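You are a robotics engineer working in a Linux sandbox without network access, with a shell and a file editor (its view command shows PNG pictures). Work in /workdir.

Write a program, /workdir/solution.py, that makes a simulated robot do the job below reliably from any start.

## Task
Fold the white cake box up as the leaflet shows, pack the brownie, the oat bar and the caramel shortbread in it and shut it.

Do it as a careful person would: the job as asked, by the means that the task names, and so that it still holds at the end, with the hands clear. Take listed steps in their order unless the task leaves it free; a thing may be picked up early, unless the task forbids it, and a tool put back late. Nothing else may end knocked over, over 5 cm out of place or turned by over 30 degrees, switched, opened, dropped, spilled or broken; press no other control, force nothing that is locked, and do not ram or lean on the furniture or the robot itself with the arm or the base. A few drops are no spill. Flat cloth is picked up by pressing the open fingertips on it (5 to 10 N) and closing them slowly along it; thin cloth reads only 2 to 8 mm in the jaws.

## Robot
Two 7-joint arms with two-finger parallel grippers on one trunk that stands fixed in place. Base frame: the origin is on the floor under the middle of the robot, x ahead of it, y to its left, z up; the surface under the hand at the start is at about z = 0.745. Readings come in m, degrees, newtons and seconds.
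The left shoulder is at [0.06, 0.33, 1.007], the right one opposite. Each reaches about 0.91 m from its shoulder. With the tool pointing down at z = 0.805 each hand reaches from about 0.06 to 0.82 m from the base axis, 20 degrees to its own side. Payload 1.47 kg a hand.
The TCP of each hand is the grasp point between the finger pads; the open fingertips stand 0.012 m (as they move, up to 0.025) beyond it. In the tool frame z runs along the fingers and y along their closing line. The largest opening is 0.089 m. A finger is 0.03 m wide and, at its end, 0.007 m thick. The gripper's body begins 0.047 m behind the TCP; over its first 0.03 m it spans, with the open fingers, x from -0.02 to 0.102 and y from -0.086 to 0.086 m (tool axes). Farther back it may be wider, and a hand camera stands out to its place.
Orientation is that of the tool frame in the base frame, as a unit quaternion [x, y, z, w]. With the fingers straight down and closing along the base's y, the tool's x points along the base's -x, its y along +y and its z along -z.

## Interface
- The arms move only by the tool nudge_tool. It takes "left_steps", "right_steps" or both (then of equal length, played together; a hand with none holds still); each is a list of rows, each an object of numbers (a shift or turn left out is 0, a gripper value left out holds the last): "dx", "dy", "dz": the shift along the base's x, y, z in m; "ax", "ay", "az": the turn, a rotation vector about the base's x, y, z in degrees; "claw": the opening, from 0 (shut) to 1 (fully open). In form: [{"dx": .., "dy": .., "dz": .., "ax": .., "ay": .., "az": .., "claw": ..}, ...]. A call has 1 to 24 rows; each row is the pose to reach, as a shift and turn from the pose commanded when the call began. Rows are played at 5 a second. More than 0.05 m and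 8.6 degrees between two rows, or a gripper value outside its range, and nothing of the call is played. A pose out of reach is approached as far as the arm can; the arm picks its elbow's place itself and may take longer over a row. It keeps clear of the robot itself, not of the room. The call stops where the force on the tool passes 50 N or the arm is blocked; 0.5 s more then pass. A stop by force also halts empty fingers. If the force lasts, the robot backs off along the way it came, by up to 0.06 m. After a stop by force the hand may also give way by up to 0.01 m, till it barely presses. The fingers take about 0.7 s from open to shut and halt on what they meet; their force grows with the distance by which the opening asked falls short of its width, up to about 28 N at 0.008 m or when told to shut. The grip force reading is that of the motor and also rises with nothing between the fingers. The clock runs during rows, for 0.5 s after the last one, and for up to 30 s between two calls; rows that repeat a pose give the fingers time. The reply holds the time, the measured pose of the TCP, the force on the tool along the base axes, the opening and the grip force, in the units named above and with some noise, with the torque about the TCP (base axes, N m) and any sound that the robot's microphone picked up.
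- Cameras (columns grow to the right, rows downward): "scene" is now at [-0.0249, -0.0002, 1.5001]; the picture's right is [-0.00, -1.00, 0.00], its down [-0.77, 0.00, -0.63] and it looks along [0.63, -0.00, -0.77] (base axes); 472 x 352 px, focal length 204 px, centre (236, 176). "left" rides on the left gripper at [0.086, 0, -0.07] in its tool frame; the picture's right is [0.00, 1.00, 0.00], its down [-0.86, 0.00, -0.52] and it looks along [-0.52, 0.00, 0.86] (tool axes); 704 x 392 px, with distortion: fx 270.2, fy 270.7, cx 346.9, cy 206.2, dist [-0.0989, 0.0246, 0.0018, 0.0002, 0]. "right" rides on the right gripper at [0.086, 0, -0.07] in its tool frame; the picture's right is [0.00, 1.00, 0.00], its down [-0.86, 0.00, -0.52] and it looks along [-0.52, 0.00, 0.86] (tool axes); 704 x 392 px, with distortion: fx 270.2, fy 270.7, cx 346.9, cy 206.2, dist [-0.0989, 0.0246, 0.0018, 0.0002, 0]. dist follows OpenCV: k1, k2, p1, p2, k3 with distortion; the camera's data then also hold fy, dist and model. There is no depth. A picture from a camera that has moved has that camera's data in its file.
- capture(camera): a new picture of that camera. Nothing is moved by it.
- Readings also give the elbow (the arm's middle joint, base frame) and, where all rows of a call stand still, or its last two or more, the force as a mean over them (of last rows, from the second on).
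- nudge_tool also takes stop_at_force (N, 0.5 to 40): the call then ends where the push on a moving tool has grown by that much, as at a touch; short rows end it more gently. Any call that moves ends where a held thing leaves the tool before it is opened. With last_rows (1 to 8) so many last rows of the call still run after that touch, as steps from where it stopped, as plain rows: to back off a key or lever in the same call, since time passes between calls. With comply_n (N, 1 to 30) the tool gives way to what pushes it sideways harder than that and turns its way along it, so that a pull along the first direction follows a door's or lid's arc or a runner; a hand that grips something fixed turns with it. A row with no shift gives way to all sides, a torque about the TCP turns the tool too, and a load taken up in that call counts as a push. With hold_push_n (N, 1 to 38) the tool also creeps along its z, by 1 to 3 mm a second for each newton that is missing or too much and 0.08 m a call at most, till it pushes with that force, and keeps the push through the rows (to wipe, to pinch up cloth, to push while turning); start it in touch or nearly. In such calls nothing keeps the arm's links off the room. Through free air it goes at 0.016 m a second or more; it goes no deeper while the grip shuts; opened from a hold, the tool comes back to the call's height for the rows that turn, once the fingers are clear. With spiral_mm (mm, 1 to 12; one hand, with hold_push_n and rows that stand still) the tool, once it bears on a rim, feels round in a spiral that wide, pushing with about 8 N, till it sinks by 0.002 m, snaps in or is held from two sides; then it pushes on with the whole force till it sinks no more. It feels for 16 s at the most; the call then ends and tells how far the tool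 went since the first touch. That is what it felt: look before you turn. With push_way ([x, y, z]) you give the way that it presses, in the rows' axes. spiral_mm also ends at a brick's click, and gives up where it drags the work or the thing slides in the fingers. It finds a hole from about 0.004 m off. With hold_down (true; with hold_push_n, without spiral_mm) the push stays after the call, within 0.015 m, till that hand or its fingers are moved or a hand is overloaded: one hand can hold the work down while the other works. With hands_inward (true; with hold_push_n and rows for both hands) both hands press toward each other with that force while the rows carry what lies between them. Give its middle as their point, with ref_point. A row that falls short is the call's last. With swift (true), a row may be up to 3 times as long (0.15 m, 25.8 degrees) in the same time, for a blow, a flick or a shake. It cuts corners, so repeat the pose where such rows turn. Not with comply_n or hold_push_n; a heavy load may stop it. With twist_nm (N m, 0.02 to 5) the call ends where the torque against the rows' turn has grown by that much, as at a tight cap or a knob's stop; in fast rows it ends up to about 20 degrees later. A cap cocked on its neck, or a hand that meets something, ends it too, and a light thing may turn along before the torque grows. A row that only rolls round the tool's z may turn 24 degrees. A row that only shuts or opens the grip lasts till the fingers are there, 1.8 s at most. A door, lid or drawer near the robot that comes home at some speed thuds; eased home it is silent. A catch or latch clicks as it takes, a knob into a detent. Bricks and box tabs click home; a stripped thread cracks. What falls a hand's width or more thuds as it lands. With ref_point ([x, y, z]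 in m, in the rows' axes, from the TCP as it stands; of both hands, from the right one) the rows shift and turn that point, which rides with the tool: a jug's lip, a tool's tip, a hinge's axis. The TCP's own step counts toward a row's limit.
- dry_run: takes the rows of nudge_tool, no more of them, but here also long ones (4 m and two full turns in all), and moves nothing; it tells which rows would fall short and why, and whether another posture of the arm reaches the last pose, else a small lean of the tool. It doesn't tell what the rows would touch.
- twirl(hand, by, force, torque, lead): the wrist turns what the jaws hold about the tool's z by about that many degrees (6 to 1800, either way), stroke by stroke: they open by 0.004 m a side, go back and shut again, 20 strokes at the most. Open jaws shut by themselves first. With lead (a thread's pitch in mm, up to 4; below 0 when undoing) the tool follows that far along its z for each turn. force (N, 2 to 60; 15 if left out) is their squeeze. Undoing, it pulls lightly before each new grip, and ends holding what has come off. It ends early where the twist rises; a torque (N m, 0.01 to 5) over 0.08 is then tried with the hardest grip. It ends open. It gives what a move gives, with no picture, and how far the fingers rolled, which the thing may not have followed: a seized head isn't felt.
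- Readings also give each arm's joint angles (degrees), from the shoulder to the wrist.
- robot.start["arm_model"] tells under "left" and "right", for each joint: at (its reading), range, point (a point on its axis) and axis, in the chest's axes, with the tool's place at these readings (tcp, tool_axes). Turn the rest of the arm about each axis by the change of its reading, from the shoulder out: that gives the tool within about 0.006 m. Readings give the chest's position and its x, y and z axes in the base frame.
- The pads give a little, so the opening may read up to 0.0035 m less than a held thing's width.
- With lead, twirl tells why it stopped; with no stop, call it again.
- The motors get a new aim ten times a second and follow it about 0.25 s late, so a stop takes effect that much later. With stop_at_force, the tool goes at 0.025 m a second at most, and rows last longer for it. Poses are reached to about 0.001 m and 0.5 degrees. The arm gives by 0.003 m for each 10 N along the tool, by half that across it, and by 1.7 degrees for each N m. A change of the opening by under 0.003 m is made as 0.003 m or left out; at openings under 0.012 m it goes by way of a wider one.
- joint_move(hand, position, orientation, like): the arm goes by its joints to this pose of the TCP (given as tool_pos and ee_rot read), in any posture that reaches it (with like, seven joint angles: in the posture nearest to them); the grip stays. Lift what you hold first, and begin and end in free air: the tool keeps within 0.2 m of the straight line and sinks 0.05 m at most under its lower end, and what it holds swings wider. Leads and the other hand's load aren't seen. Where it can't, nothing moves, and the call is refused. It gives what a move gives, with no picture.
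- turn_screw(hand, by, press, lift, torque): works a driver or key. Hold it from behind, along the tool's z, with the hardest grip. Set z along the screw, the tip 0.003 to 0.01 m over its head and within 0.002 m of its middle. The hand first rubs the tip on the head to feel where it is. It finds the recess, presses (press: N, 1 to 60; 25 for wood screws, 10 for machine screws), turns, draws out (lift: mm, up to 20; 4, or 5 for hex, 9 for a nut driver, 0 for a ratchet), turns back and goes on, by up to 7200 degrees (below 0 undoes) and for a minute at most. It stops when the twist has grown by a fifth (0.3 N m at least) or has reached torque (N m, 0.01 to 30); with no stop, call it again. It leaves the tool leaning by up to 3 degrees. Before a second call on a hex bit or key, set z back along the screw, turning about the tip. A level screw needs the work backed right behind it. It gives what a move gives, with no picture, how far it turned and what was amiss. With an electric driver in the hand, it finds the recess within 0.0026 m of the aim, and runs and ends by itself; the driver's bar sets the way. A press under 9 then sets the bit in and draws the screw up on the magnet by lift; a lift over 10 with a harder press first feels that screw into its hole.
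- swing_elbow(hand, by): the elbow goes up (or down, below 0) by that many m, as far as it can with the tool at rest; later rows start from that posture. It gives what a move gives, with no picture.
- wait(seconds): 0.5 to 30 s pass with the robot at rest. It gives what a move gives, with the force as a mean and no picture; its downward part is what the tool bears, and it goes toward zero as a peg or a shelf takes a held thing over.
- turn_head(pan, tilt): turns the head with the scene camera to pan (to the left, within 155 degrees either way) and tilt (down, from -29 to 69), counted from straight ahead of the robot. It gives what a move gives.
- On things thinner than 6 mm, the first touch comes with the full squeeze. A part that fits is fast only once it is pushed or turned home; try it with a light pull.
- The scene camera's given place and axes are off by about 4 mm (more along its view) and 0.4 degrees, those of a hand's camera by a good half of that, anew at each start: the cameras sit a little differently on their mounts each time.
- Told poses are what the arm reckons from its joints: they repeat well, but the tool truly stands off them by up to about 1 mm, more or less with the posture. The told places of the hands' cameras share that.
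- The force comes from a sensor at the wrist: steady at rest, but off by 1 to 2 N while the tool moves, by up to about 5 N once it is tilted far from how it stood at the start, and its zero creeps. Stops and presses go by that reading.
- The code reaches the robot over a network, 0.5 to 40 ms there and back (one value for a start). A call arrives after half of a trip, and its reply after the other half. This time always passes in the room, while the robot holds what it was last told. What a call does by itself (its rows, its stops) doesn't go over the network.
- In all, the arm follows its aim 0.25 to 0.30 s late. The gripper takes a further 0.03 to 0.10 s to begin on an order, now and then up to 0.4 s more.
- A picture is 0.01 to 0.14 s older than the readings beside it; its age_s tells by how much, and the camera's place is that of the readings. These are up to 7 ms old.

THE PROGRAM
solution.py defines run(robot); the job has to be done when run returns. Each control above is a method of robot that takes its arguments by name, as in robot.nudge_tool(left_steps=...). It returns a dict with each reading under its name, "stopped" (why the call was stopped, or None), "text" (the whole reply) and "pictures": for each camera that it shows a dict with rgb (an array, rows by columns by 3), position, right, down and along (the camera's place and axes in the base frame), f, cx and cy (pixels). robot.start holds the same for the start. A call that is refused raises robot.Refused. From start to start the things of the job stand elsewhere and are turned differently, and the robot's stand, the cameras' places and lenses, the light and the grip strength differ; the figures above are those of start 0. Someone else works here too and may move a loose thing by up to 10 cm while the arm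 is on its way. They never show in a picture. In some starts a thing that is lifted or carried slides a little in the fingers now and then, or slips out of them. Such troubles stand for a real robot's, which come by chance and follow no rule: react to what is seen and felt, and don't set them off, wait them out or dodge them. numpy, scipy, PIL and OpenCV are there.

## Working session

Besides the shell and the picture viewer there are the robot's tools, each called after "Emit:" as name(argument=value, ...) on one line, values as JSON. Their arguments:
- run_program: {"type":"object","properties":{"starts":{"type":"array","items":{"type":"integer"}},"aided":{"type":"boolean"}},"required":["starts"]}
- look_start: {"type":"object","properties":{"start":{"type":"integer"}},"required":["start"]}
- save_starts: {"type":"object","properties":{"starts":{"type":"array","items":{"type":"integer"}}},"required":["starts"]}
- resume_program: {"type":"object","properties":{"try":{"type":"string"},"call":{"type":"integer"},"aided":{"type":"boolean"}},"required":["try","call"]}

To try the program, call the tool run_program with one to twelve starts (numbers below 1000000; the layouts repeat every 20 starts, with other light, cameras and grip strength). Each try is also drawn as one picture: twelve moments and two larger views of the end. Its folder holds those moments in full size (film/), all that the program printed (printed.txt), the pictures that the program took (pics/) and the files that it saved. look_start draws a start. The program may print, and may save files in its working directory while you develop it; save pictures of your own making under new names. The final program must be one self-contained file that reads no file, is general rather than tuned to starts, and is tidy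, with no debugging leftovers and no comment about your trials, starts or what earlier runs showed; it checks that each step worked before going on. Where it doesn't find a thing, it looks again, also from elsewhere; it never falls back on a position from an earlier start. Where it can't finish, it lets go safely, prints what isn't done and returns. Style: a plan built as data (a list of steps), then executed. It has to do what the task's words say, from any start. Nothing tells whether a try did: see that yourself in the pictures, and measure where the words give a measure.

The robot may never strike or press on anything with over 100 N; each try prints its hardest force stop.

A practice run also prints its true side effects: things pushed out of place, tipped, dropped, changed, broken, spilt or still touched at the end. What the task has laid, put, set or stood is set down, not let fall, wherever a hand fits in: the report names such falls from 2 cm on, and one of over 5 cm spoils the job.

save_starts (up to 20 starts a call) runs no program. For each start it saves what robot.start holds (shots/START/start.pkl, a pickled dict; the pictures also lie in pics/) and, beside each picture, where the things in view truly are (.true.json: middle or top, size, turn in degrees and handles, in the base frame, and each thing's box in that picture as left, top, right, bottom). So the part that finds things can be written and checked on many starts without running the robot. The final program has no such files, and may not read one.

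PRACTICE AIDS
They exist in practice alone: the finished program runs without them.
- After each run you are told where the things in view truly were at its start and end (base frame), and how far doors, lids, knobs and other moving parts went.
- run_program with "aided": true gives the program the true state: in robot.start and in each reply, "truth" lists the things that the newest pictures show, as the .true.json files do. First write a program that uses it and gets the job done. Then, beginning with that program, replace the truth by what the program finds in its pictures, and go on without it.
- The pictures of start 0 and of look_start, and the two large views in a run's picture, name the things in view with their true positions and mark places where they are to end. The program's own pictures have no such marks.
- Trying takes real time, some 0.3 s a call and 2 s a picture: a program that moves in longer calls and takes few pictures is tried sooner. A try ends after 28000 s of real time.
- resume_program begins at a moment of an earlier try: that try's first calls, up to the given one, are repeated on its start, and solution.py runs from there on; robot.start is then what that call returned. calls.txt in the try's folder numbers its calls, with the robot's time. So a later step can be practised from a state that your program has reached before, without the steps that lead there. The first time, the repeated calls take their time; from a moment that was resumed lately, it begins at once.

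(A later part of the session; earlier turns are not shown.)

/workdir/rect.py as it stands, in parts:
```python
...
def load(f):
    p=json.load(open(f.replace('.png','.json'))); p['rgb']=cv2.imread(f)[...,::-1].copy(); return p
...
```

```bash
cd /workdir; for r in 028 029 030 031; do d=$(ls -d runs/${r}_start* | head -1); echo "#### $d"; cat $d/printed.txt | cut -c1-150 | head -70; done; cat tools_sheet.py; cat show.py; python3 - <<'E'
import pickle
D=pickle.load(open('runs/052_start3/data.pkl','rb'))
print(D[1]['last']['text']); print(D[1]['last'].keys()); 
for n,t in D[1]['truth'].items(): print(n,{k:v for k,v in t.items() if k!='name'})
E
```

```text
#### runs/028_start2
frame [512.4 149.6 745. ] -0.35
start tip [ -0.4 -83.1  25.1] err [0. 0. 0.] F [0.6 4.7 2.8] w 33.9 FW=90 IW=124 LS=87 RS=87 WT=35 | [0 0 1] 0 t0 
    grip 10.5 [0.13, -0.07, -0.04]
again tip [ -0.4 -83.3  25.1] err [ 0.  -0.2  0. ] F [0.3 4.5 2.8] w 33.9 FW=90 IW=124 LS=87 RS=87 WT=35 | [ 0 -1  1] 0 t0 
    grip 11.3 [0.11, -0.07, -0.03]
y+2 tip [ -0.3 -82.8  24.9] err [ 0.2 -1.6 -0.2] F [-0.9  2.   3.8] w 33.9 FW=90 IW=124 LS=87 RS=87 WT=34 | [ 0 -1  1] 0 t0 
    grip 10.8 [0.08, 0.01, 0.0]
y+4 tip [  0.1 -81.3  24.2] err [ 0.6 -2.1 -0.9] F [-0.6  1.4  3.6] w 33.9 FW=90 IW=124 LS=87 RS=87 WT=32 | [ 0 -1  1] 0 t0 
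    grip 10.6 [0.04, -0.06, 0.0]
y+6 tip [  0.1 -80.7  24.1] err [ 0.6 -3.4 -1. ] F [-0.7  1.3  2.8] w 33.9 FW=90 IW=124 LS=87 RS=87 WT=31 | [ 0 -1  1] 0 t0 
    grip 10.6 [0.06, -0.06, 0.0]
#### runs/029_start2
frame [512.7 150.3 745. ] -0.37
up [-134.8   82. ] [-2.1 -0.1] FW=39 IW=39 LS=87 RS=86 WT=14 | [0 0 1] 0 t0 
fw 45 [-131.7   60.9] [-4.5  4.4] FW=34 IW=56 LS=87 RS=86 WT=18 | [0 0 1] 0 t0 
fw 60 [-114.7   68.9] [-3.4  3.3] FW=49 IW=57 LS=87 RS=86 WT=18 | [0 0 1] 0 t0 
fw 75 [-95.9  73.3] [-2.   3.8] FW=65 IW=55 LS=87 RS=86 WT=17 | [0 0 1] 0 t0 
fw 90 [-77.1  72. ] [-1.2  3.5] FW=80 IW=56 LS=87 RS=86 WT=17 | [0 0 1] 0 t0 
wt 25 [-76.3  67.3] [-74.1  71.1] [-0.6  4.7] FW=83 IW=56 LS=87 RS=86 WT=16 | [0 0 1] 0 t0 
wt 35 [-74.   64.4] [-72.6  66.5] [0.3 5.3] FW=82 IW=67 LS=87 RS=86 WT=17 | [0 0 1] 0 t0 
wt 45 [-72.3  61.2] [-72.1  60.6] [0.2 4.4] FW=82 IW=80 LS=87 RS=86 WT=17 | [0 0 1] 0 t0 
wt 55 [-71.1  57.7] [-71.6  60.1] [-0.5  7.7] FW=82 IW=81 LS=87 RS=86 WT=17 | [0 0 1] 0 t0 
wt 60 [-70.7  55.9] [-68.6  59.7] [-0.8 12.8] FW=85 IW=79 LS=87 RS=86 WT=17 | [0 0 1] 0 t0 
wt 60 [-70.7  55.9] [-69.9  59.7] [-0.9 16.7] FW=84 IW=80 LS=87 RS=86 WT=17 | [0 0 1] 0 t0 
free [-150.2  119.7] [0.2 0.1] FW=42 IW=43 LS=87 RS=86 WT=7 | [0 0 1] 0 t0 
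#### runs/030_start2
frame [512.7 149.6 745. ] -0.37
unpinned tip [ 0.4 56.5 73.8] err [0. 0. 0.] F [0.3 0.2 0.6] w 0.0 FW=90 IW=121 LS=88 RS=88 WT=59 | [0 0 2] 0 t0 
loose tip [ -1.1 -88.6  18.1] err [ 0.4 -0.3 -0.3] F [-0.6  0.2  2.9] w 13.6 FW=90 IW=120 LS=88 RS=88 WT=52 | [ 0 -3  2] -1 t0 
2.5
above tip [-63.  -83.2  79.5] err [-1.1  0.7 -0.4] F [-3.7  5.1  1.7] w 0.0 FW=90 IW=120 LS=88 RS=88 WT=52 | [ 3 -6  1] -1 t0 
z 60 tip [-62.9 -84.3  60.2] err [-1.1 -0.3  0.2] F [-5.7  2.   3.1] w 0.0 FW=90 IW=120 LS=88 RS=88 WT=52 | [ 3 -5  2] -1 t0 
z 56 tip [-63.3 -84.4  55.8] err [-1.3 -0.4 -0.2] F [-5.2  1.1  2.4] w 0.0 FW=90 IW=120 LS=88 RS=88 WT=52 | [ 2 -4  2] -1 t0 
z 52 tip [-62.4 -85.   55.3] err [-0.6 -0.9  3.3] F [-8.1  1.9  9. ] w 0.0 FW=90 IW=120 LS=88 RS=88 WT=52 | [ 2 -4  2] -1 t0 
z 48 tip [-62.  -85.4  55. ] err [-0.2 -1.2  6.9] F [-9.3  2.8 14.7] w 0.0 FW=90 IW=120 LS=88 RS=88 WT=53 | [ 2 -5  2] -1 t0 
z 44 tip [-61.8 -85.7  54.5] err [-0.1 -1.5 10.4] F [-12.3   4.4  22.2] w 0.0 FW=90 IW=117 LS=88 RS=88 WT=57 | [ 2 -5  3] -1 t1 
z 40 tip [-61.3 -86.3  53.4] err [ 0.4 -2.  13.3] F [-14.6   5.7  27.3] w 0.0 FW=90 IW=107 LS=88 RS=88 WT=68 | [ 3 -5  4] -1 t1 
pinch tip [  1.2 -92.7  15.5] err [ 3.1 -4.3 -3.1] F [ 7.6 -2.7  0.1] w 9.6 FW=90 IW=110 LS=88 RS=88 WT=70 | [ 2 -4  2] -1 t1 
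off tip [-62.3  59.4  99.5] err [-0.3 -0.5 -0.5] F [0.1 0.2 0.8] w 0.0 FW=90 IW=111 LS=88 RS=88 WT=69 | [ 0 -1  3] -1 t1 
open tip [ -0.8 -88.3  19.1] err [ 0.6  0.  -0.4] F [-0.2  0.6  1. ] w 40.3 FW=87 IW=95 LS=88 RS=88 WT=51 | [ 0 -8  2] -1 t0 
free tip [ -1.3 -88.3 123.6] err [ 0.1  0.  -1.2] F [-0.5  0.2  0.2] w 69.6 FW=52 IW=72 LS=88 RS=88 WT=37 | [ 0 -3  2] -1 t0 
#### runs/031_start2
frame [512.6 150.  745. ] -0.43
level tip [ 35.1 -80.   61.9] err [0.1 1.5 0.9] F [0.1 0.6 3.3] w 51.9 FW=90 IW=61 LS=87 RS=86 WT=27 | [0 0 1] 0 t0 
psi (10, 20, 30) tip [ 35.3 -74.7  41. ] err [0.2 0.1 1. ] F [-2.2 -2.3  4.7] w 36.8 FW=90 IW=91 LS=87 RS=86 WT=29 | [0 0 1] 0 t0 
psi (40, 50, 60) tip [ 36.3 -80.2  27.3] err [1.2 0.1 2.4] F [-0.2 -1.2  4.9] w 26.4 FW=90 IW=121 LS=87 RS=86 WT=25 | [0 0 1] 0 t0 
psi (70, 80, 90) tip [ 36.3 -84.2  23.3] err [1.1 4.  5.5] F [0.2 1.7 7.3] w 18.0 FW=90 IW=125 LS=87 RS=87 WT=36 | [0 0 1] 0 t0 
pinch tip [ 36.  -87.8  20. ] err [1.  0.5 2.1] F [ 0.  -0.6  4.3] w 11.3 FW=91 IW=123 LS=87 RS=87 WT=52 | [0 0 1] 0 t0 
unpinned tip [-0.4 55.9 73.7] err [0. 0. 0.] F [0.1 0.2 0.5] w 0.0 FW=90 IW=121 LS=88 RS=88 WT=58 | [-1  0  2] 0 t0 
loose tip [ 36.2 -88.3  19.7] err [1.2 0.2 1.8] F [-0.6 -0.1  0.3] w 13.3 FW=90 IW=122 LS=88 RS=88 WT=50 | [-1 -2  2] 0 t0 
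5.5
above tip [-48.5 -81.1  79.8] err [ 1.4  0.9 -0.2] F [0.4 3.  0.6] w 0.0 FW=90 IW=122 LS=88 RS=88 WT=51 | [ 0 -3  2] 0 t0 
 hold 1 tip [-48.2 -81.6  53.8] err [ 1.5  0.7 -4.3] F [ 0.7  1.  13.3] w 0.0 FW=90 IW=120 LS=88 RS=88 WT=55 | [-1 -3  1] 0 t0 
 hold 1 tip [-48.1 -80.6  52.5] err [ 0.1  1.1 -1.4] F [-1.1  0.4 22.6] w 0.0 FW=90 IW=107 LS=88 RS=88 WT=69 | [-1 -3  1] 0 t0 
 hold 1 tip [-48.1 -80.6  52.4] err [-0.2  0.2 -0.2] F [ 1.2 -0.3 27.3] w 0.0 FW=90 IW=107 LS=88 RS=88 WT=70 | [-1 -2  1] 0 t0 
 hold 1 tip [-48.1 -80.7  52.1] err [-0.1 -0.  -0.3] F [-0.1 -0.7 35.1] w 0.0 FW=90 IW=106 LS=88 RS=88 WT=70 | [-1 -2  1] 0 t0 
pinch tip [ 36.4 -89.6  18.4] err [ 1.3 -1.1  0.5] F [ 0.5 -3.5  0. ] w 10.7 FW=90 IW=109 LS=88 RS=88 WT=69 | [-1 -2  1] 0 t0 
off tip [-49.9  60.3 100.5] err [0.2 0.3 0.5] F [0.1 0.1 0.6] w 0.0 FW=90 IW=108 LS=88 RS=88 WT=72 | [-1  0  2] 0 t0 
open tip [ 35.9 -88.4  20.9] err [ 0.9 -0.   2. ] F [-0.4  0.7  0.9] w 40.3 FW=87 IW=93 LS=88 RS=88 WT=53 | [-1 -7  1] 0 t0 
free tip [ 35.5 -88.6 123.6] err [ 0.5 -0.4 -0.7] F [-0.9 -0.2 -0.2] w 69.9 FW=52 IW=71 LS=88 RS=88 WT=40 | [-1 -4  1] 0 t0 
import sys, numpy as np, cv2
def sheet(files, out, cols, scale=1.0, labels=None):
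    ims=[cv2.imread(f) if isinstance(f,str) else f for f in files]
    ims=[cv2.resize(i,None,fx=scale,fy=scale,interpolation=cv2.INTER_AREA if scale<1 else cv2.INTER_CUBIC) for i in ims]
    h=max(i.shape[0] for i in ims); w=max(i.shape[1] for i in ims)
    rows=(len(ims)+cols-1)//cols
    S=np.zeros((rows*h,cols*w,3),np.uint8)
    for k,i in enumerate(ims):
        r,c=divmod(k,cols); S[r*h:r*h+i.shape[0],c*w:c*w+i.shape[1]]=i
        cv2.putText(S,str(labels[k] if labels else k),(c*w+4,r*h+16),0,0.5,(0,255,255),1)
    cv2.imwrite(out,S)
import sys,glob,cv2
from tools_sheet import sheet
run=sorted(glob.glob('runs/*'))[-1] if sys.argv[1]=='last' else glob.glob('runs/%s*'%sys.argv[1])[0]
fs=[f for f in sorted(glob.glob(run+'/pics/*.png')) if '/000_' not in f]
sel=sys.argv[2] if len(sys.argv)>2 else ':'
fs=eval('fs[%s]'%sel) if ':' in sel else [fs[int(i)] for i in sel.split(',')]
cols=int(sys.argv[3]) if len(sys.argv)>3 else 2
sc=float(sys.argv[4]) if len(sys.argv)>4 else 1
ims=[cv2.imread(f) if 'scene' in f else cv2.rotate(cv2.imread(f),cv2.ROTATE_180) for f in fs]
sheet(ims,'view/a.png',cols,sc,[f.split('/')[-1] for f in fs]); print(run,len(fs))
t: 10.0
left_tool_pos: [0.4703, 0.4, 1.0195]
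left_ee_rot: [0.706, 0.708, 0.002, 0.0]
left_force: [0.3, -0.1, -0.2]
left_moment: [0.01, 0.04, 0.0]
left_gripper_width: 0.0887
left_grasp_force: 0.0
left_joint angles: [-108.9, -64.5, 62.0, 115.9, 54.3, 100.9, 35.2]
left_elbow: [0.1861, 0.105, 1.1558]
right_tool_pos: [0.4701, -0.3002, 1.0205]
right_ee_rot: [-0.706, 0.708, -0.002, -0.001]
right_force: [0.1, 0.0, 0.0]
right_moment: [0.01, 0.0, -0.01]
right_gripper_width: 0.0887
right_grasp_force: 0.1
right_joint angles: [6.3, -12.9, -1.9, 121.7, -0.6, 71.1, 94.7]
right_elbow: [0.0459, -0.3331, 1.304]
chest position: [-0.0001, 0.0001, 1.007]
chest axes: [[1.0, 0.0, -0.0001], [0.0, 1.0, 0.0], [0.0001, 0.0, 1.0]]
head pan, tilt: [-2.7, 55.6]
dict_keys(['stopped', 'text', 't', 'left_tool_pos', 'left_ee_rot', 'left_force', 'left_moment', 'left_gripper_width', 'left_grasp_force', 'left_joint angles', 'left_elbow', 'right_tool_pos', 'right_ee_rot', 'right_force', 'right_moment', 'right_gripper_width', 'right_grasp_force', 'right_joint angles', 'right_elbow', 'chest position', 'chest axes', 'head pan, tilt', 'truth'])
white cake box {'centre': [0.443, 0.097, 0.746], 'size': [0.173, 0.183, 0.003], 'yaw': 36.0, 'tilt': 0, 'foot_top_z': [0.745, 0.748]}
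brownie {'centre': [0.623, -0.229, 0.765], 'size': [0.055, 0.055, 0.024], 'yaw': 77.0, 'tilt': 0, 'foot_top_z': [0.753, 0.777]}
inside {'top': [0.442, 0.098, 0.748], 'size': [0.146, 0.146], 'yaw': 36.0}
oat bar {'centre': [0.537, -0.203, 0.764], 'size': [0.085, 0.045, 0.022], 'yaw': 70.0, 'tilt': 0, 'foot_top_z': [0.753, 0.775]}
caramel shortbread {'centre': [0.451, -0.178, 0.764], 'size': [0.072, 0.042, 0.022], 'yaw': 75.0, 'tilt': 0, 'foot_top_z': [0.753, 0.775]}
right lid wing {'centre': [0.387, 0.345, 0.746], 'handles': [[0.392, 0.363, 0.746]], 'moves': 'turns', 'axis': [0.59, -0.8, 0.0], 'pivot': [0.373, 0.33, 0.746], 'now': 0.0, 'shut_open': [90.0, 0.0]}
serving slate {'centre': [0.537, -0.203, 0.749], 'size': [0.125, 0.28, 0.008], 'yaw': 73.0, 'tilt': 0, 'foot_top_z': [0.745, 0.753]}
right back ear {'centre': [0.464, 0.257, 0.746], 'handles': [[0.448, 0.273, 0.746]], 'moves': 'turns', 'axis': [0.8, 0.59, 0.0], 'pivot': [0.482, 0.235, 0.746], 'now': 0.0, 'shut_open': [90.0, 0.0]}
lid {'centre': [0.307, 0.281, 0.746], 'moves': 'turns', 'axis': [0.8, 0.59, 0.0], 'pivot': [0.359, 0.212, 0.746], 'now': -0.0, 'shut_open': [90.0, 0.0]}
lid flap {'centre': [0.243, 0.368, 0.746], 'handles': [[0.235, 0.379, 0.746]], 'moves': 'turns', 'axis': [0.8, 0.59, 0.0], 'pivot': [0.256, 0.351, 0.746], 'now': 0.0, 'shut_open': [90.0, 0.0]}
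back wall {'centre': [0.374, 0.191, 0.746], 'moves': 'turns', 'axis': [0.8, 0.59, 0.0], 'pivot': [0.389, 0.171, 0.746], 'now': -0.0, 'shut_open': [90.0, 0.0]}
left front ear {'centre': [0.423, -0.064, 0.746], 'handles': [[0.445, -0.076, 0.746]], 'moves': 'turns', 'axis': [-0.8, -0.59, 0.0], 'pivot': [0.405, -0.041, 0.746], 'now': -0.0, 'shut_open': [90.0, 0.0]}
right side {'centre': [0.534, 0.164, 0.746], 'moves': 'turns', 'axis': [0.59, -0.8, 0.0], 'pivot': [0.513, 0.148, 0.746], 'now': -0.0, 'shut_open': [90.0, 0.0]}
inner wall {'centre': [0.547, -0.044, 0.746], 'handles': [[0.557, -0.057, 0.746]], 'moves': 'turns', 'axis': [-0.8, -0.59, 0.0], 'pivot': [0.532, -0.023, 0.746], 'now': -0.0, 'shut_open': [90.0, 0.0]}
wall top {'centre': [0.53, -0.021, 0.746], 'moves': 'turns', 'axis': [-0.8, -0.59, 0.0], 'pivot': [0.528, -0.018, 0.746], 'now': -0.0, 'shut_open': [90.0, 0.0]}
left lid wing {'centre': [0.223, 0.224, 0.746], 'handles': [[0.204, 0.224, 0.746]], 'moves': 'turns', 'axis': [-0.59, 0.8, 0.0], 'pivot': [0.241, 0.233, 0.746], 'now': 0.0, 'shut_open': [90.0, 0.0]}
```

```bash
cd /workdir; ls runs; for r in 025 026 027; do d=$(ls -d runs/${r}_start* | head -1); echo "#### $d"; cat $d/printed.txt | cut -c1-150 | head -75; done | head -120; cat runs/047_start2/printed.txt | head -8 | cut -c1-160; cat runs/051_start2/printed.txt | cut -c1-140
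```

```text
002_start1
003_start1
004_start2
005_start2
006_start2
007_start2
008_start2
009_start2
010_start2
011_start2
012_start2
013_start2
014_start2
015_start2
016_start2
017_start2
018_start2
019_start2
020_start2
021_start2
022_start2
023_start2
024_start2
025_start2
026_start2
027_start2
028_start2
029_start2
030_start2
031_start2
032_start2
033_start2
034_start2
035_start2
036_start2
037_start2
038_start2
039_start2
040_start2
041_start2
042_start2
043_start2
044_start2
045_start2
046_start2
047_start2
048_start2
049_start2
050_start2
051_start2
052_start0
052_start10
052_start12
052_start13
052_start14
052_start17
052_start19
052_start3
052_start5
052_start6
052_start7
052_start8
#### runs/025_start2
frame [512.6 150.  745. ] -0.43
level tip [  0.3 -86.3  64.2] err [0.2 0.6 1.2] F [-0.2  0.3  3.3] w 25.5 FW=73 IW=70 LFE=88 LS=87 RFE=88 RS=86 WT=27 | [0 0 1] 0 t0 
-16 60 off [-0.2 -1.1 -0.9] tip [  0.3 -85.6  61.1] err [0.2 1.4 1.2] F [-0.8  0.7  3.4] w 22.3 FW=72 IW=77 LFE=88 LS=87 RFE=87 RS=86 WT=27 | [0 0 1] 
-16 58 off [-0.2 -1.  -1.1] tip [  0.2 -87.   58.2] err [0.2 1.  1.2] F [0.7 0.2 3.7] w 22.3 FW=70 IW=82 LFE=87 LS=87 RFE=87 RS=86 WT=27 | [0 0 1] 0 t
-16 56 off [-0.3 -1.  -2.8] tip [  0.2 -87.1  58. ] err [0.3 0.9 3.2] F [-0.5 -0.5  5.8] w 22.3 FW=70 IW=82 LFE=87 LS=87 RFE=87 RS=86 WT=27 | [0 0 1] 
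-16 54 off [-0.4 -1.4 -5.9] tip [  0.2 -86.   57.9] err [0.4 1.5 6.7] F [-2.8 -2.3 12.2] w 21.5 FW=72 IW=82 LFE=88 LS=87 RFE=87 RS=86 WT=28 | [0 0 1] 
-16 52 off [-0.6 -2.  -9.8] tip [  0.3 -85.4  56.8] err [ 0.6  2.1 10.7] F [-4.7 -3.  17.6] w 22.0 FW=72 IW=82 LFE=88 LS=87 RFE=87 RS=86 WT=33 | [0 0 
-15 50 off [ -0.6  -3.8 -14.9] tip [  0.2 -83.9  56.4] err [ 0.6  4.3 16.2] F [-8.2 -4.2 25.6] w 20.0 FW=74 IW=80 LFE=88 LS=88 RFE=88 RS=88 WT=39 | [0
-15 47 off [ -2.3  -4.5 -13.1] tip [  2.4 -84.2  44.8] err [ 2.7  4.7 12.6] F [-0.9  1.2 16.1] w 23.2 FW=84 IW=79 LFE=89 LS=90 RFE=89 RS=90 WT=56 | [0
-15 44 off [ -4.   -4.9 -11.4] tip [  2.3 -84.6  42. ] err [ 4.3  5.  11. ] F [ 3.4  3.7 13. ] w 24.1 FW=86 IW=84 LFE=89 LS=90 RFE=89 RS=90 WT=58 | [0
-14 40 off [ -5.5  -5.2 -12.8] tip [  2.3 -84.6  41.9] err [ 5.9  5.3 13.2] F [ 3.1  2.3 16. ] w 24.1 FW=86 IW=84 LFE=89 LS=90 RFE=89 RS=90 WT=59 | [0
-14 35 off [ -7.1  -6.4 -17.4] tip [  2.5 -83.5  40.8] err [ 7.5  6.7 18.5] F [ 2.5  2.3 22.5] w 24.1 FW=86 IW=72 LFE=89 LS=90 RFE=89 RS=90 WT=70 | [0
-13 30 off [ -8.7  -9.3 -23. ] tip [  2.5 -81.4  37.1] err [ 9.  10.1 24.4] F [ 4.   5.5 28.5] w 25.5 FW=88 IW=54 LFE=90 LS=90 RFE=90 RS=90 WT=88 | [0
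-12 25 off [ -6.7 -11.2 -17.9] tip [ -2.  -83.3  19.2] err [ 6.2 11.7 16.7] F [ 6.9 11.3 16.4] w 33.6 FW=89 IW=64 LFE=90 LS=90 RFE=90 RS=90 WT=96 | [-
-10 20 off [ -4.7 -13.7 -16.8] tip [ -2.1 -83.5  19.1] err [ 4.1 14.3 16.5] F [ 4.4 14.1 16. ] w 33.6 FW=89 IW=64 LFE=90 LS=90 RFE=90 RS=90 WT=96 | [-
-8.1 18 off [ -2.6 -16.6 -17.3] tip [ -2.2 -83.9  19. ] err [ 1.9 17.3 17.4] F [ 1.8 17.  17.4] w 33.6 FW=89 IW=64 LFE=90 LS=90 RFE=90 RS=90 WT=96 | [
  NOTE ['stopped in row 3 (right hand): the held thing left the tool; the commanded pose is now the measured one']
pinch tip [ -2.4 -84.7  19.2] err [-2.3  3.4  0.8] F [-2.6  5.   2.4] w 33.6 FW=89 IW=68 LFE=90 LS=90 RFE=90 RS=90 WT=93 | [-2 -3  1] -1 t0 
  NOTE ['stopped in row 1 (right hand): the held thing left the tool; the commanded pose is now the measured one']
open tip [ -1.7 -83.3  21.6] err [-1.8  4.2  2.3] F [-3.2  4.6  7.1] w 35.1 FW=88 IW=68 LFE=90 LS=90 RFE=90 RS=90 WT=87 | [-2 -3  1] -1 t0 
free tip [  0.  -87.3 116.2] err [ 0.1 -0.8 -4. ] F [-0.5  0.2  0. ] w 70.5 FW=50 IW=48 LFE=87 LS=90 RFE=87 RS=90 WT=54 | [-2 -3  1] -1 t0 
#### runs/026_start2
frame [511.4 147.  745. ] -0.83
fw 50 tip [   0.1 -150.9   79. ] err [0.1 0.5 0.2] F [-0.4 -0.   0. ] w 60.3 FW=50 IW=48 LS=90 RS=90 WT=54 | [0 0 1] -1 t0 
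fw 60 tip [   0.2 -137.8   81.7] err [ 0.1 -0.2  0.1] F [-0.4 -0.   0. ] w 60.3 FW=50 IW=48 LS=90 RS=90 WT=54 | [0 0 1] -1 t0 
fw 70 tip [  -0.3 -123.6   81.9] err [-0.3 -0.1 -0.1] F [-0.4  0.1  0.1] w 60.3 FW=50 IW=48 LS=90 RS=90 WT=54 | [0 0 1] -1 t0 
fw 80 tip [   0.4 -110.1   80.6] err [ 0.3 -0.4  0.7] F [-0.4  0.1  0. ] w 60.3 FW=50 IW=48 LS=90 RS=90 WT=54 | [0 0 1] -1 t0 
fw 90 tip [  0.5 -96.5  76.4] err [ 0.4 -0.1  1. ] F [-0.1  0.1  0.1] w 60.3 FW=50 IW=48 LS=90 RS=90 WT=54 | [0 0 1] -1 t0 
b 65 tip [  0.1 -96.3  75.9] err [0.  0.1 0.5] F [-0.5 -0.1  0.1] w 60.3 FW=50 IW=48 LS=90 RS=90 WT=54 | [0 0 1] -1 t0 
b 75 tip [  0.  -94.4  70.3] err [-0.  -0.4  0.6] F [-0.4  0.3 -0.3] w 60.3 FW=50 IW=48 LS=90 RS=90 WT=54 | [0 0 1] -1 t0 
level tip [ -0.4 -81.6  61.9] err [-0.4 -0.   0.9] F [-0.4 -0.   0.1] w 51.9 FW=50 IW=48 LS=90 RS=90 WT=54 | [0 0 1] -1 t0 
psi 10 tip [  0.2 -78.9  54.4] err [ 0.2 -0.4  1. ] F [-0.5 -0.2  1.6] w 51.9 FW=49 IW=50 LS=90 RS=90 WT=60 | [0 0 1] -1 t0 
   grip 0.5
psi 20 tip [  0.3 -77.3  51.6] err [ 0.2 -0.7  5.1] F [-2.6 -2.1  7.7] w 45.2 FW=53 IW=53 LS=90 RS=90 WT=66 | [0 0 1] -1 t0 
   grip 1.9
psi 30 tip [  0.5 -79.   51.1] err [ 0.5 -3.8 10.8] F [ -8.9 -11.3  19.1] w 40.0 FW=53 IW=48 LS=90 RS=90 WT=71 | [0 0 1] -1 t0 
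   grip 7.5
psi 40 tip [  0.7 -78.9  50.9] err [ 0.7 -2.2 16.3] F [-11.  -11.2  27.2] w 39.1 FW=53 IW=42 LS=90 RS=90 WT=76 | [0 0 1] -1 t0 
   grip 8.6
psi 50 tip [  1.1 -80.3  50.7] err [ 1.1 -1.9 21.3] F [-13.2 -13.2  35.2] w 34.5 FW=53 IW=36 LS=90 RS=90 WT=81 | [1 0 1] -1 t0 
   grip 10.4
psi 60 tip [  1.4 -82.2  50.7] err [ 1.3 -1.5 25.7] F [-15.2 -15.   41.2] w 29.9 FW=54 IW=32 LS=90 RS=90 WT=85 | [1 1 1] -1 t0 
   grip 10.1
  NOTE ['stopped in row 3 (right hand): the force on the tool passed its limit at 50 N (the readings are from after the stop); the commanded pose is n
Traceback (most recent call last):
  File "solution.py", line 208, in run
    roll(g,h,65)
    ~~~~^^^^^^^^
  File "solution.py", line 201, in roll
    g.go(**{h:[at(-(2+6*psi/90)-36*c,np.interp(psi,(10,30),(12,1.5)),60-6*psi/90-36*s)]},step=2); g.say(f'psi {psi}',h); print('   grip',g.last[h+'_gr
    ~~~~^^^^^^^^^^^^^^^^^^^^^^^^^^^^^^^^^^^^^^^^^^^^^^^^^^^^^^^^^^^^^^^^^^^^^^^^^^^^^^^^^^^^^^^^
  File "solution.py", line 76, in go
    raise RuntimeError(why)
RuntimeError: stopped in row 3 (right hand): the force on the tool passed its limit at 50 N (the readings are from after the stop); the commanded pose
#### runs/027_start2
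frame [512.6 150.  745. ] -0.43
start tip [   0.9 -200.2  103.6] err [ 0.9 -0.2 -1.3] F [-0.3 -0.1  0. ] w 44.7 FW=32 IW=20 LS=87 RS=86 WT=4 | [0 0 1] 0 t0 
behind tip [   0.7 -181.8   31.4] err [ 0.6 -1.5  0.4] F [-1.1 -3.2  3.4] w 45.5 FW=2 IW=55 LS=87 RS=86 WT=15 | [0 0 1] 0 t0 
fw 45 tip [   0.6 -160.5   50.4] err [ 0.5 -1.7 -0.2] F [-1.5 -2.3  2.7] w 46.7 FW=19 IW=53 LS=87 RS=86 WT=14 | [0 0 1] 0 t0 
fw 60 tip [   0.9 -141.8   59.7] err [ 0.8 -0.9  0.3] F [-0.9 -2.   2.6] w 47.3 FW=30 IW=54 LS=87 RS=86 WT=14 | [0 0 1] 0 t0 
fw 75 tip [   0.9 -122.3   63.2] err [ 0.9 -0.8  0.2] F [-0.6 -1.8  2.9] w 47.6 FW=39 IW=56 LS=87 RS=86 WT=14 | [0 0 1] 0 t0 
fw 90 tip [   0.7 -103.3   62.7] err [ 0.7 -1.8  1.2] F [-1.1 -2.6  4.8] w 46.4 FW=53 IW=72 LS=87 RS=86 WT=17 | [0 0 1] 0 t0 
(90, 20, 38, 20, 30, 42) e [-0.7  0.6 -2.3] tip [  0.8 -98.   59.4] err [ 0.7 -0.6  2.3] F [-2.1 -2.6  5.2] w 44.1 FW=63 IW=78 LS=87 RS=86 WT=17 | [0 
(90, 30, 42, 19, 30, 36) e [-1.3 -0.5 -0.7] tip [  1.4 -85.8  57.6] err [1.8 0.1 2.3] F [-0.5 -1.8  5.7] w 38.3 FW=78 IW=76 LS=87 RS=86 WT=15 | [0 0 1
(90, 40, 45, 18, 30) e [-1.4 -0.2 -2.4] tip [  1.5 -81.1  56.4] err [2.8 0.1 4.5] F [-0.5 -1.4  8.1] w 29.9 FW=82 IW=78 LS=87 RS=86 WT=15 | [0 0 1] 0 
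(90, 50, 48, 18, 28) e [-1.1 -0.2 -2.4] tip [  1.4 -80.7  51.9] err [3.5 0.3 6.2] F [ 1.1 -0.8  8.7] w 31.3 FW=84 IW=86 LS=87 RS=86 WT=16 | [0 0 1] 0 
(90, 60, 50, 18, 25) e [-1.  -0.7  0.2] tip [  1.3 -80.1  45.5] err [4.2 1.  5.2] F [ 2.3 -0.1  7.7] w 32.5 FW=86 IW=101 LS=87 RS=86 WT=16 | [0 0 1] 0
(90, 70, 52, 18, 20) e [-0.8  0.1 -1. ] tip [  1.1 -81.2  43.5] err [4.6 0.7 6.3] F [2.9 0.  7.9] w 29.3 FW=88 IW=110 LS=87 RS=86 WT=16 | [0 0 1] 0 t0
(90, 76, 58, 18, 15) e [-0.9 -0.3 -0.5] tip [  1.1 -81.8  40.7] err [5.3 1.  6.5] F [3.  0.4 8.6] w 28.7 FW=90 IW=119 LS=87 RS=86 WT=16 | [0 0 1] 0 t0
(90, 80, 66, 19, 10) e [-0.9 -0.4 -2.6] tip [  1.2 -82.7  40. ] err [5.9 1.3 8.9] F [ 3.4 -0.3 11.3] w 28.7 FW=90 IW=124 LS=87 RS=86 WT=16 | [0 0 1] 0
(90, 84, 74, 22, 5) e [-0.6 -0.3 -6. ] tip [  1.  -83.8  39.1] err [ 6.2  1.4 14.2] F [-0.8 -4.7 21.1] w 28.7 FW=90 IW=125 LS=87 RS=86 WT=20 | [0 0 1]
(90, 88, 82, 26, 0) e [ 0.6 -2.7  1.5] tip [ -0.2 -83.1  26.7] err [ 5.5  4.1 10.9] F [ 2.7  1.2 13.7] w 33.9 FW=90 IW=124 LS=87 RS=87 WT=33 | [-1  0 
(90, 90, 90, 30, 0) e [ 0.7 -4.4 -2. ] tip [ -0.4 -83.5  25.2] err [ 4.9  7.7 13.4] F [ 4.4  6.  15.3] w 33.9 FW=90 IW=124 LS=87 RS=87 WT=34 | [-1  0 
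pinch tip [ -0.6 -83.9  25.1] err [-0.8  4.3  1.9] F [0.6 4.7 2.8] w 33.9 FW=90 IW=124 LS=87 RS=87 WT=35 | [-1  0  1] 0 t0 
  NOTE ['stopped in row 1 (right hand): the held thing left the tool; the commanded pose is now the measured one']
open tip [ -0.7 -85.   27.5] err [-0.9  3.2  3.3] F [-2.1  3.2  5.3] w 44.4 FW=89 IW=121 LS=88 RS=88 WT=26 | [ 0 -2  1] 0 t0 
free tip [  0.4 -88.9 129.5] err [ 0.4 -0.5  0.2] F [-0.7 -0.   0.4] w 70.5 FW=52 IW=76 LS=88 RS=88 WT=16 | [ 0 -2  1] 0 t0 
frame [510.6 154.2 745. ] -0.17
up tip [  0.4  12.6 238.2] err [0.5 0.2 0.8] F [ 2.8  1.1 -2.1] w 3.2 BW=87 lid=27 LF=-2 | [-1  0  1] 0 t0 
back tip [ -0.4 280.  167.3] err [-0.5  2.2  0.6] F [-0.4  2.8  2.6] w 3.2 BW=24 lid=21 LF=-1 | [-1  0  1] 0 t0 
up tip [ -0.1  12.3 237.2] err [ 0.1 -0.2 -0.2] F [ 2.4  0.9 -1. ] w 3.2 BW=86 lid=29 LF=-2 | [-1  0  1] 0 t0 
back tip [ -0.8 279.9 167.5] err [-0.8  2.1  0.9] F [-0.7  3.   3.1] w 3.2 BW=25 lid=21 LF=-1 | [-1  0  1] 0 t0 
free tip [ -1.  309.3 197.4] err [-0.8 -1.1 -0.7] F [-0.2  0.4  0.4] w 60.3 BW=28 lid=13 LF=-1 | [-1  0  1] 0 t0 
 hold 1 tip [ 3.9 28.6  3.9] err [ 3.5  2.8 -2.5] F [-1.7  1.2 28.2] w 0.0 BW=28 lid=12 LF=-1 | [-1  1  1] 0 t0 
frame [509.8 155.4 745. ] -0.16
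frame [517.8 151.6 745. ] -1.13
jump right None [15.3, -2.8, -3.7, 123.0, -0.3, 59.8, 12.0] [-0.2 -0.3 -0.4]
jump left None [2.4, -16.2, 1.8, 128.2, 0.4, 68.0, 4.1] [ 0.   0.2 -0.5]
brownie [0.055, 0.055, 0.024] 131.0
 short 0 w 55.1 grip 0.0 0.3 [0.1, 0.1, 0.1]
    up w 55.1 grip 0.0 [0.1, 0.1, -0.2] [0.614, -0.191, 0.765]
 short -1 w 56.300000000000004 grip 0.0 0.1 [-0.1, 0.1, 0.0]
    up w 56.300000000000004 grip 0.1 [-0.1, 0.0, -0.2] [0.614, -0.191, 0.765]
 short 1 w 54.800000000000004 grip 0.1 0.8 [0.0, 0.0, 0.0]
    up w 54.800000000000004 grip 0.0 [0.0, 0.2, -0.6] [0.614, -0.191, 0.768]
 short 2 w 53.1 grip 0.0 0.6 [0.2, -0.1, 0.9]
    up w 52.8 grip 0.4 [0.0, 0.2, -0.5] [0.614, -0.191, 0.773]
oat bar [0.085, 0.045, 0.022] 124.0
 short 1 w 44.699999999999996 grip 0.1 0.7 [0.0, -0.1, 0.2]
    up w 44.699999999999996 grip 0.0 [0.0, 0.0, -0.6] [0.541, -0.244, 0.773]
 short 2 w 44.1 grip 0.0 1.9 [0.0, 0.0, 0.6]
    up w 44.1 grip 2.1 [-0.1, 0.1, -0.7] [0.542, -0.245, 0.773]
 short 3 w 44.1 grip 0.1 3.0 [-0.3, -0.1, 0.5]
    up w 43.5 grip 3.3 [-0.2, 0.0, -0.7] [0.541, -0.244, 0.773]
caramel shortbread [0.072, 0.042, 0.022] 129.0
 short 1 w 41.5 grip 0.0 2.6 [0.0, 0.0, 0.2]
    up w 41.5 grip 2.5 [-0.1, -0.1, -0.8] [0.469, -0.297, 0.774]
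 short 2 w 41.5 grip 0.2 4.5 [-0.1, -0.2, 0.2]
    up w 41.5 grip 4.2 [-0.3, 0.0, -0.7] [0.469, -0.298, 0.774]
 short 3 w 41.5 grip 0.0 6.2 [-0.1, 0.0, 0.2]
    up w 41.5 grip 5.9 [0.1, 0.0, -0.8] [0.469, -0.298, 0.774]
 short 4 w 41.2 grip 0.0 7.9 [0.0, -0.1, 0.2]
    up w 41.2 grip 8.7 [-0.1, 0.0, -0.6] [0.47, -0.298, 0.774]
```

```bash
cd /workdir; python3 - <<'E'
from vt import *
import json
for s in range(20):
    f=glob.glob(f'shots/{s}/pics/*scene.true.json')
    if not f: print(s,'none'); continue
    T=json.load(open(f[0])); T=T if isinstance(T,list) else T.get('things',T)
    T={t['name'].replace('white cake box ',''):t for t in T}
    st=pickle.load(open(f'shots/{s}/start.pkl','rb'))
    g=lambda n:(tuple(int(round(v*1000)) for v in T[n]['centre'][:2]),int(T[n]['yaw'])) if n in T else None
    print(s,g('white cake box'),g('brownie'),g('oat bar'),g('caramel shortbread'),g('serving slate'),[n for n in T if 'moves' not in T[n] and n not in('white cake box','brownie','oat bar','caramel shortbread','serving slate','inside')],np.round(st['left_tool_pos'],2),np.round(st['right_tool_pos'],2))
E
cat runs/048_start2/calls.txt | awk 'NR%25==0'
```

```text
0 ((584, 96), 20) ((570, -277), -58) ((650, -235), -65) ((730, -193), -60) ((650, -235), -62) [] [0.37 0.12 1.08] [ 0.43 -0.32  1.02]
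1 ((571, 164), -14) ((643, -114), 159) ((605, -196), 152) ((567, -278), 157) ((605, -196), 155) [] [0.42 0.2  1.06] [ 0.43 -0.18  1.05]
2 ((518, 152), -1) ((614, -191), 131) ((542, -245), 124) ((469, -298), 129) ((542, -245), 127) [] [0.45 0.1  0.98] [ 0.42 -0.2   1.02]
3 ((443, 97), 36) ((623, -229), 77) ((537, -203), 70) ((451, -178), 75) ((537, -203), 73) [] [0.44 0.14 1.  ] [ 0.55 -0.36  0.98]
4 ((561, 169), 14) ((553, -327), -3) ((565, -238), -10) ((577, -149), -5) ((565, -238), -7) [] [0.42 0.19 1.07] [ 0.41 -0.21  1.07]
5 ((513, 194), -4) ((553, -257), 11) ((543, -167), 4) ((532, -78), 9) ((543, -167), 7) [] [0.43 0.17 1.  ] [ 0.43 -0.17  1.01]
6 ((463, 82), 8) ((655, -241), -70) ((742, -217), -77) ((828, -193), -72) None [] [0.38 0.09 1.06] [ 0.42 -0.28  1.05]
7 ((448, 197), -15) ((566, -61), -164) ((585, -149), -171) ((604, -237), -166) ((585, -149), -168) [] [0.43 0.17 1.07] [ 0.42 -0.2   1.03]
8 ((456, 67), 45) ((434, -200), -140) ((487, -273), -147) ((540, -345), -142) ((487, -273), -144) [] [0.45 0.1  1.  ] [ 0.55 -0.33  0.97]
9 ((450, 85), 1) ((520, -225), -96) ((609, -241), -103) ((697, -258), -98) ((609, -241), -100) [] [0.39 0.05 1.08] [ 0.47 -0.33  1.04]
10 ((496, -81), 4) ((831, -340), 86) ((742, -327), 79) ((653, -314), 84) None [] [0.49 0.02 1.03] [ 0.38 -0.33  0.99]
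11 ((521, 221), -7) ((682, -188), 55) ((611, -132), 48) ((541, -75), 53) None [] [0.48 0.23 0.99] [ 0.44 -0.68  0.99]
12 ((493, 122), 7) ((394, -374), -8) ((412, -286), -15) ((430, -198), -10) ((412, -286), -12) ['cake box leaflet'] [0.46 0.04 1.02] [ 0.5  -0.37  0.99]
13 ((467, 101), 11) ((746, -170), 98) ((657, -177), 91) ((567, -183), 96) ((657, -177), 94) [] [0.45 0.12 1.  ] [ 0.54 -0.28  1.01]
14 ((442, 145), 1) ((635, -179), -31) ((687, -105), -38) ((738, -31), -33) None [] [0.42 0.18 1.  ] [ 0.45 -0.22  1.07]
15 ((495, 90), -15) ((773, -320), 43) ((716, -251), 36) ((659, -181), 41) None [] [0.38 0.1  1.07] [ 0.41 -0.22  1.09]
16 ((509, 20), 9) ((789, -193), 158) ((749, -273), 151) ((709, -354), 156) None [] [0.38 0.1  1.06] [ 0.39 -0.25  1.09]
17 ((475, 294), -2) ((709, -81), 134) ((640, -139), 127) ((571, -196), 132) ((640, -139), 130) [] [0.42 0.2  1.07] [ 0.44 -0.16  1.05]
18 ((530, 135), 11) ((585, -178), -158) ((613, -264), -165) ((641, -349), -160) ((613, -264), -162) [] [0.45 0.09 1.05] [ 0.53 -0.28  1.02]
19 ((459, 223), 4) ((450, -250), 9) ((442, -160), 2) ((435, -70), 7) ((442, -160), 5) [] [0.45 0.26 1.09] [ 0.45 -0.12  1.04]
25 45.0 s nudge_tool
50 94.9 s nudge_tool
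75 149.0 s nudge_tool
100 215.7 s nudge_tool
125 256.4 s nudge_tool
150 289.1 s nudge_tool
175 361.4 s nudge_tool
200 408.8 s nudge_tool
225 447.5 s nudge_tool
250 496.6 s capture
275 547.4 s nudge_tool
```

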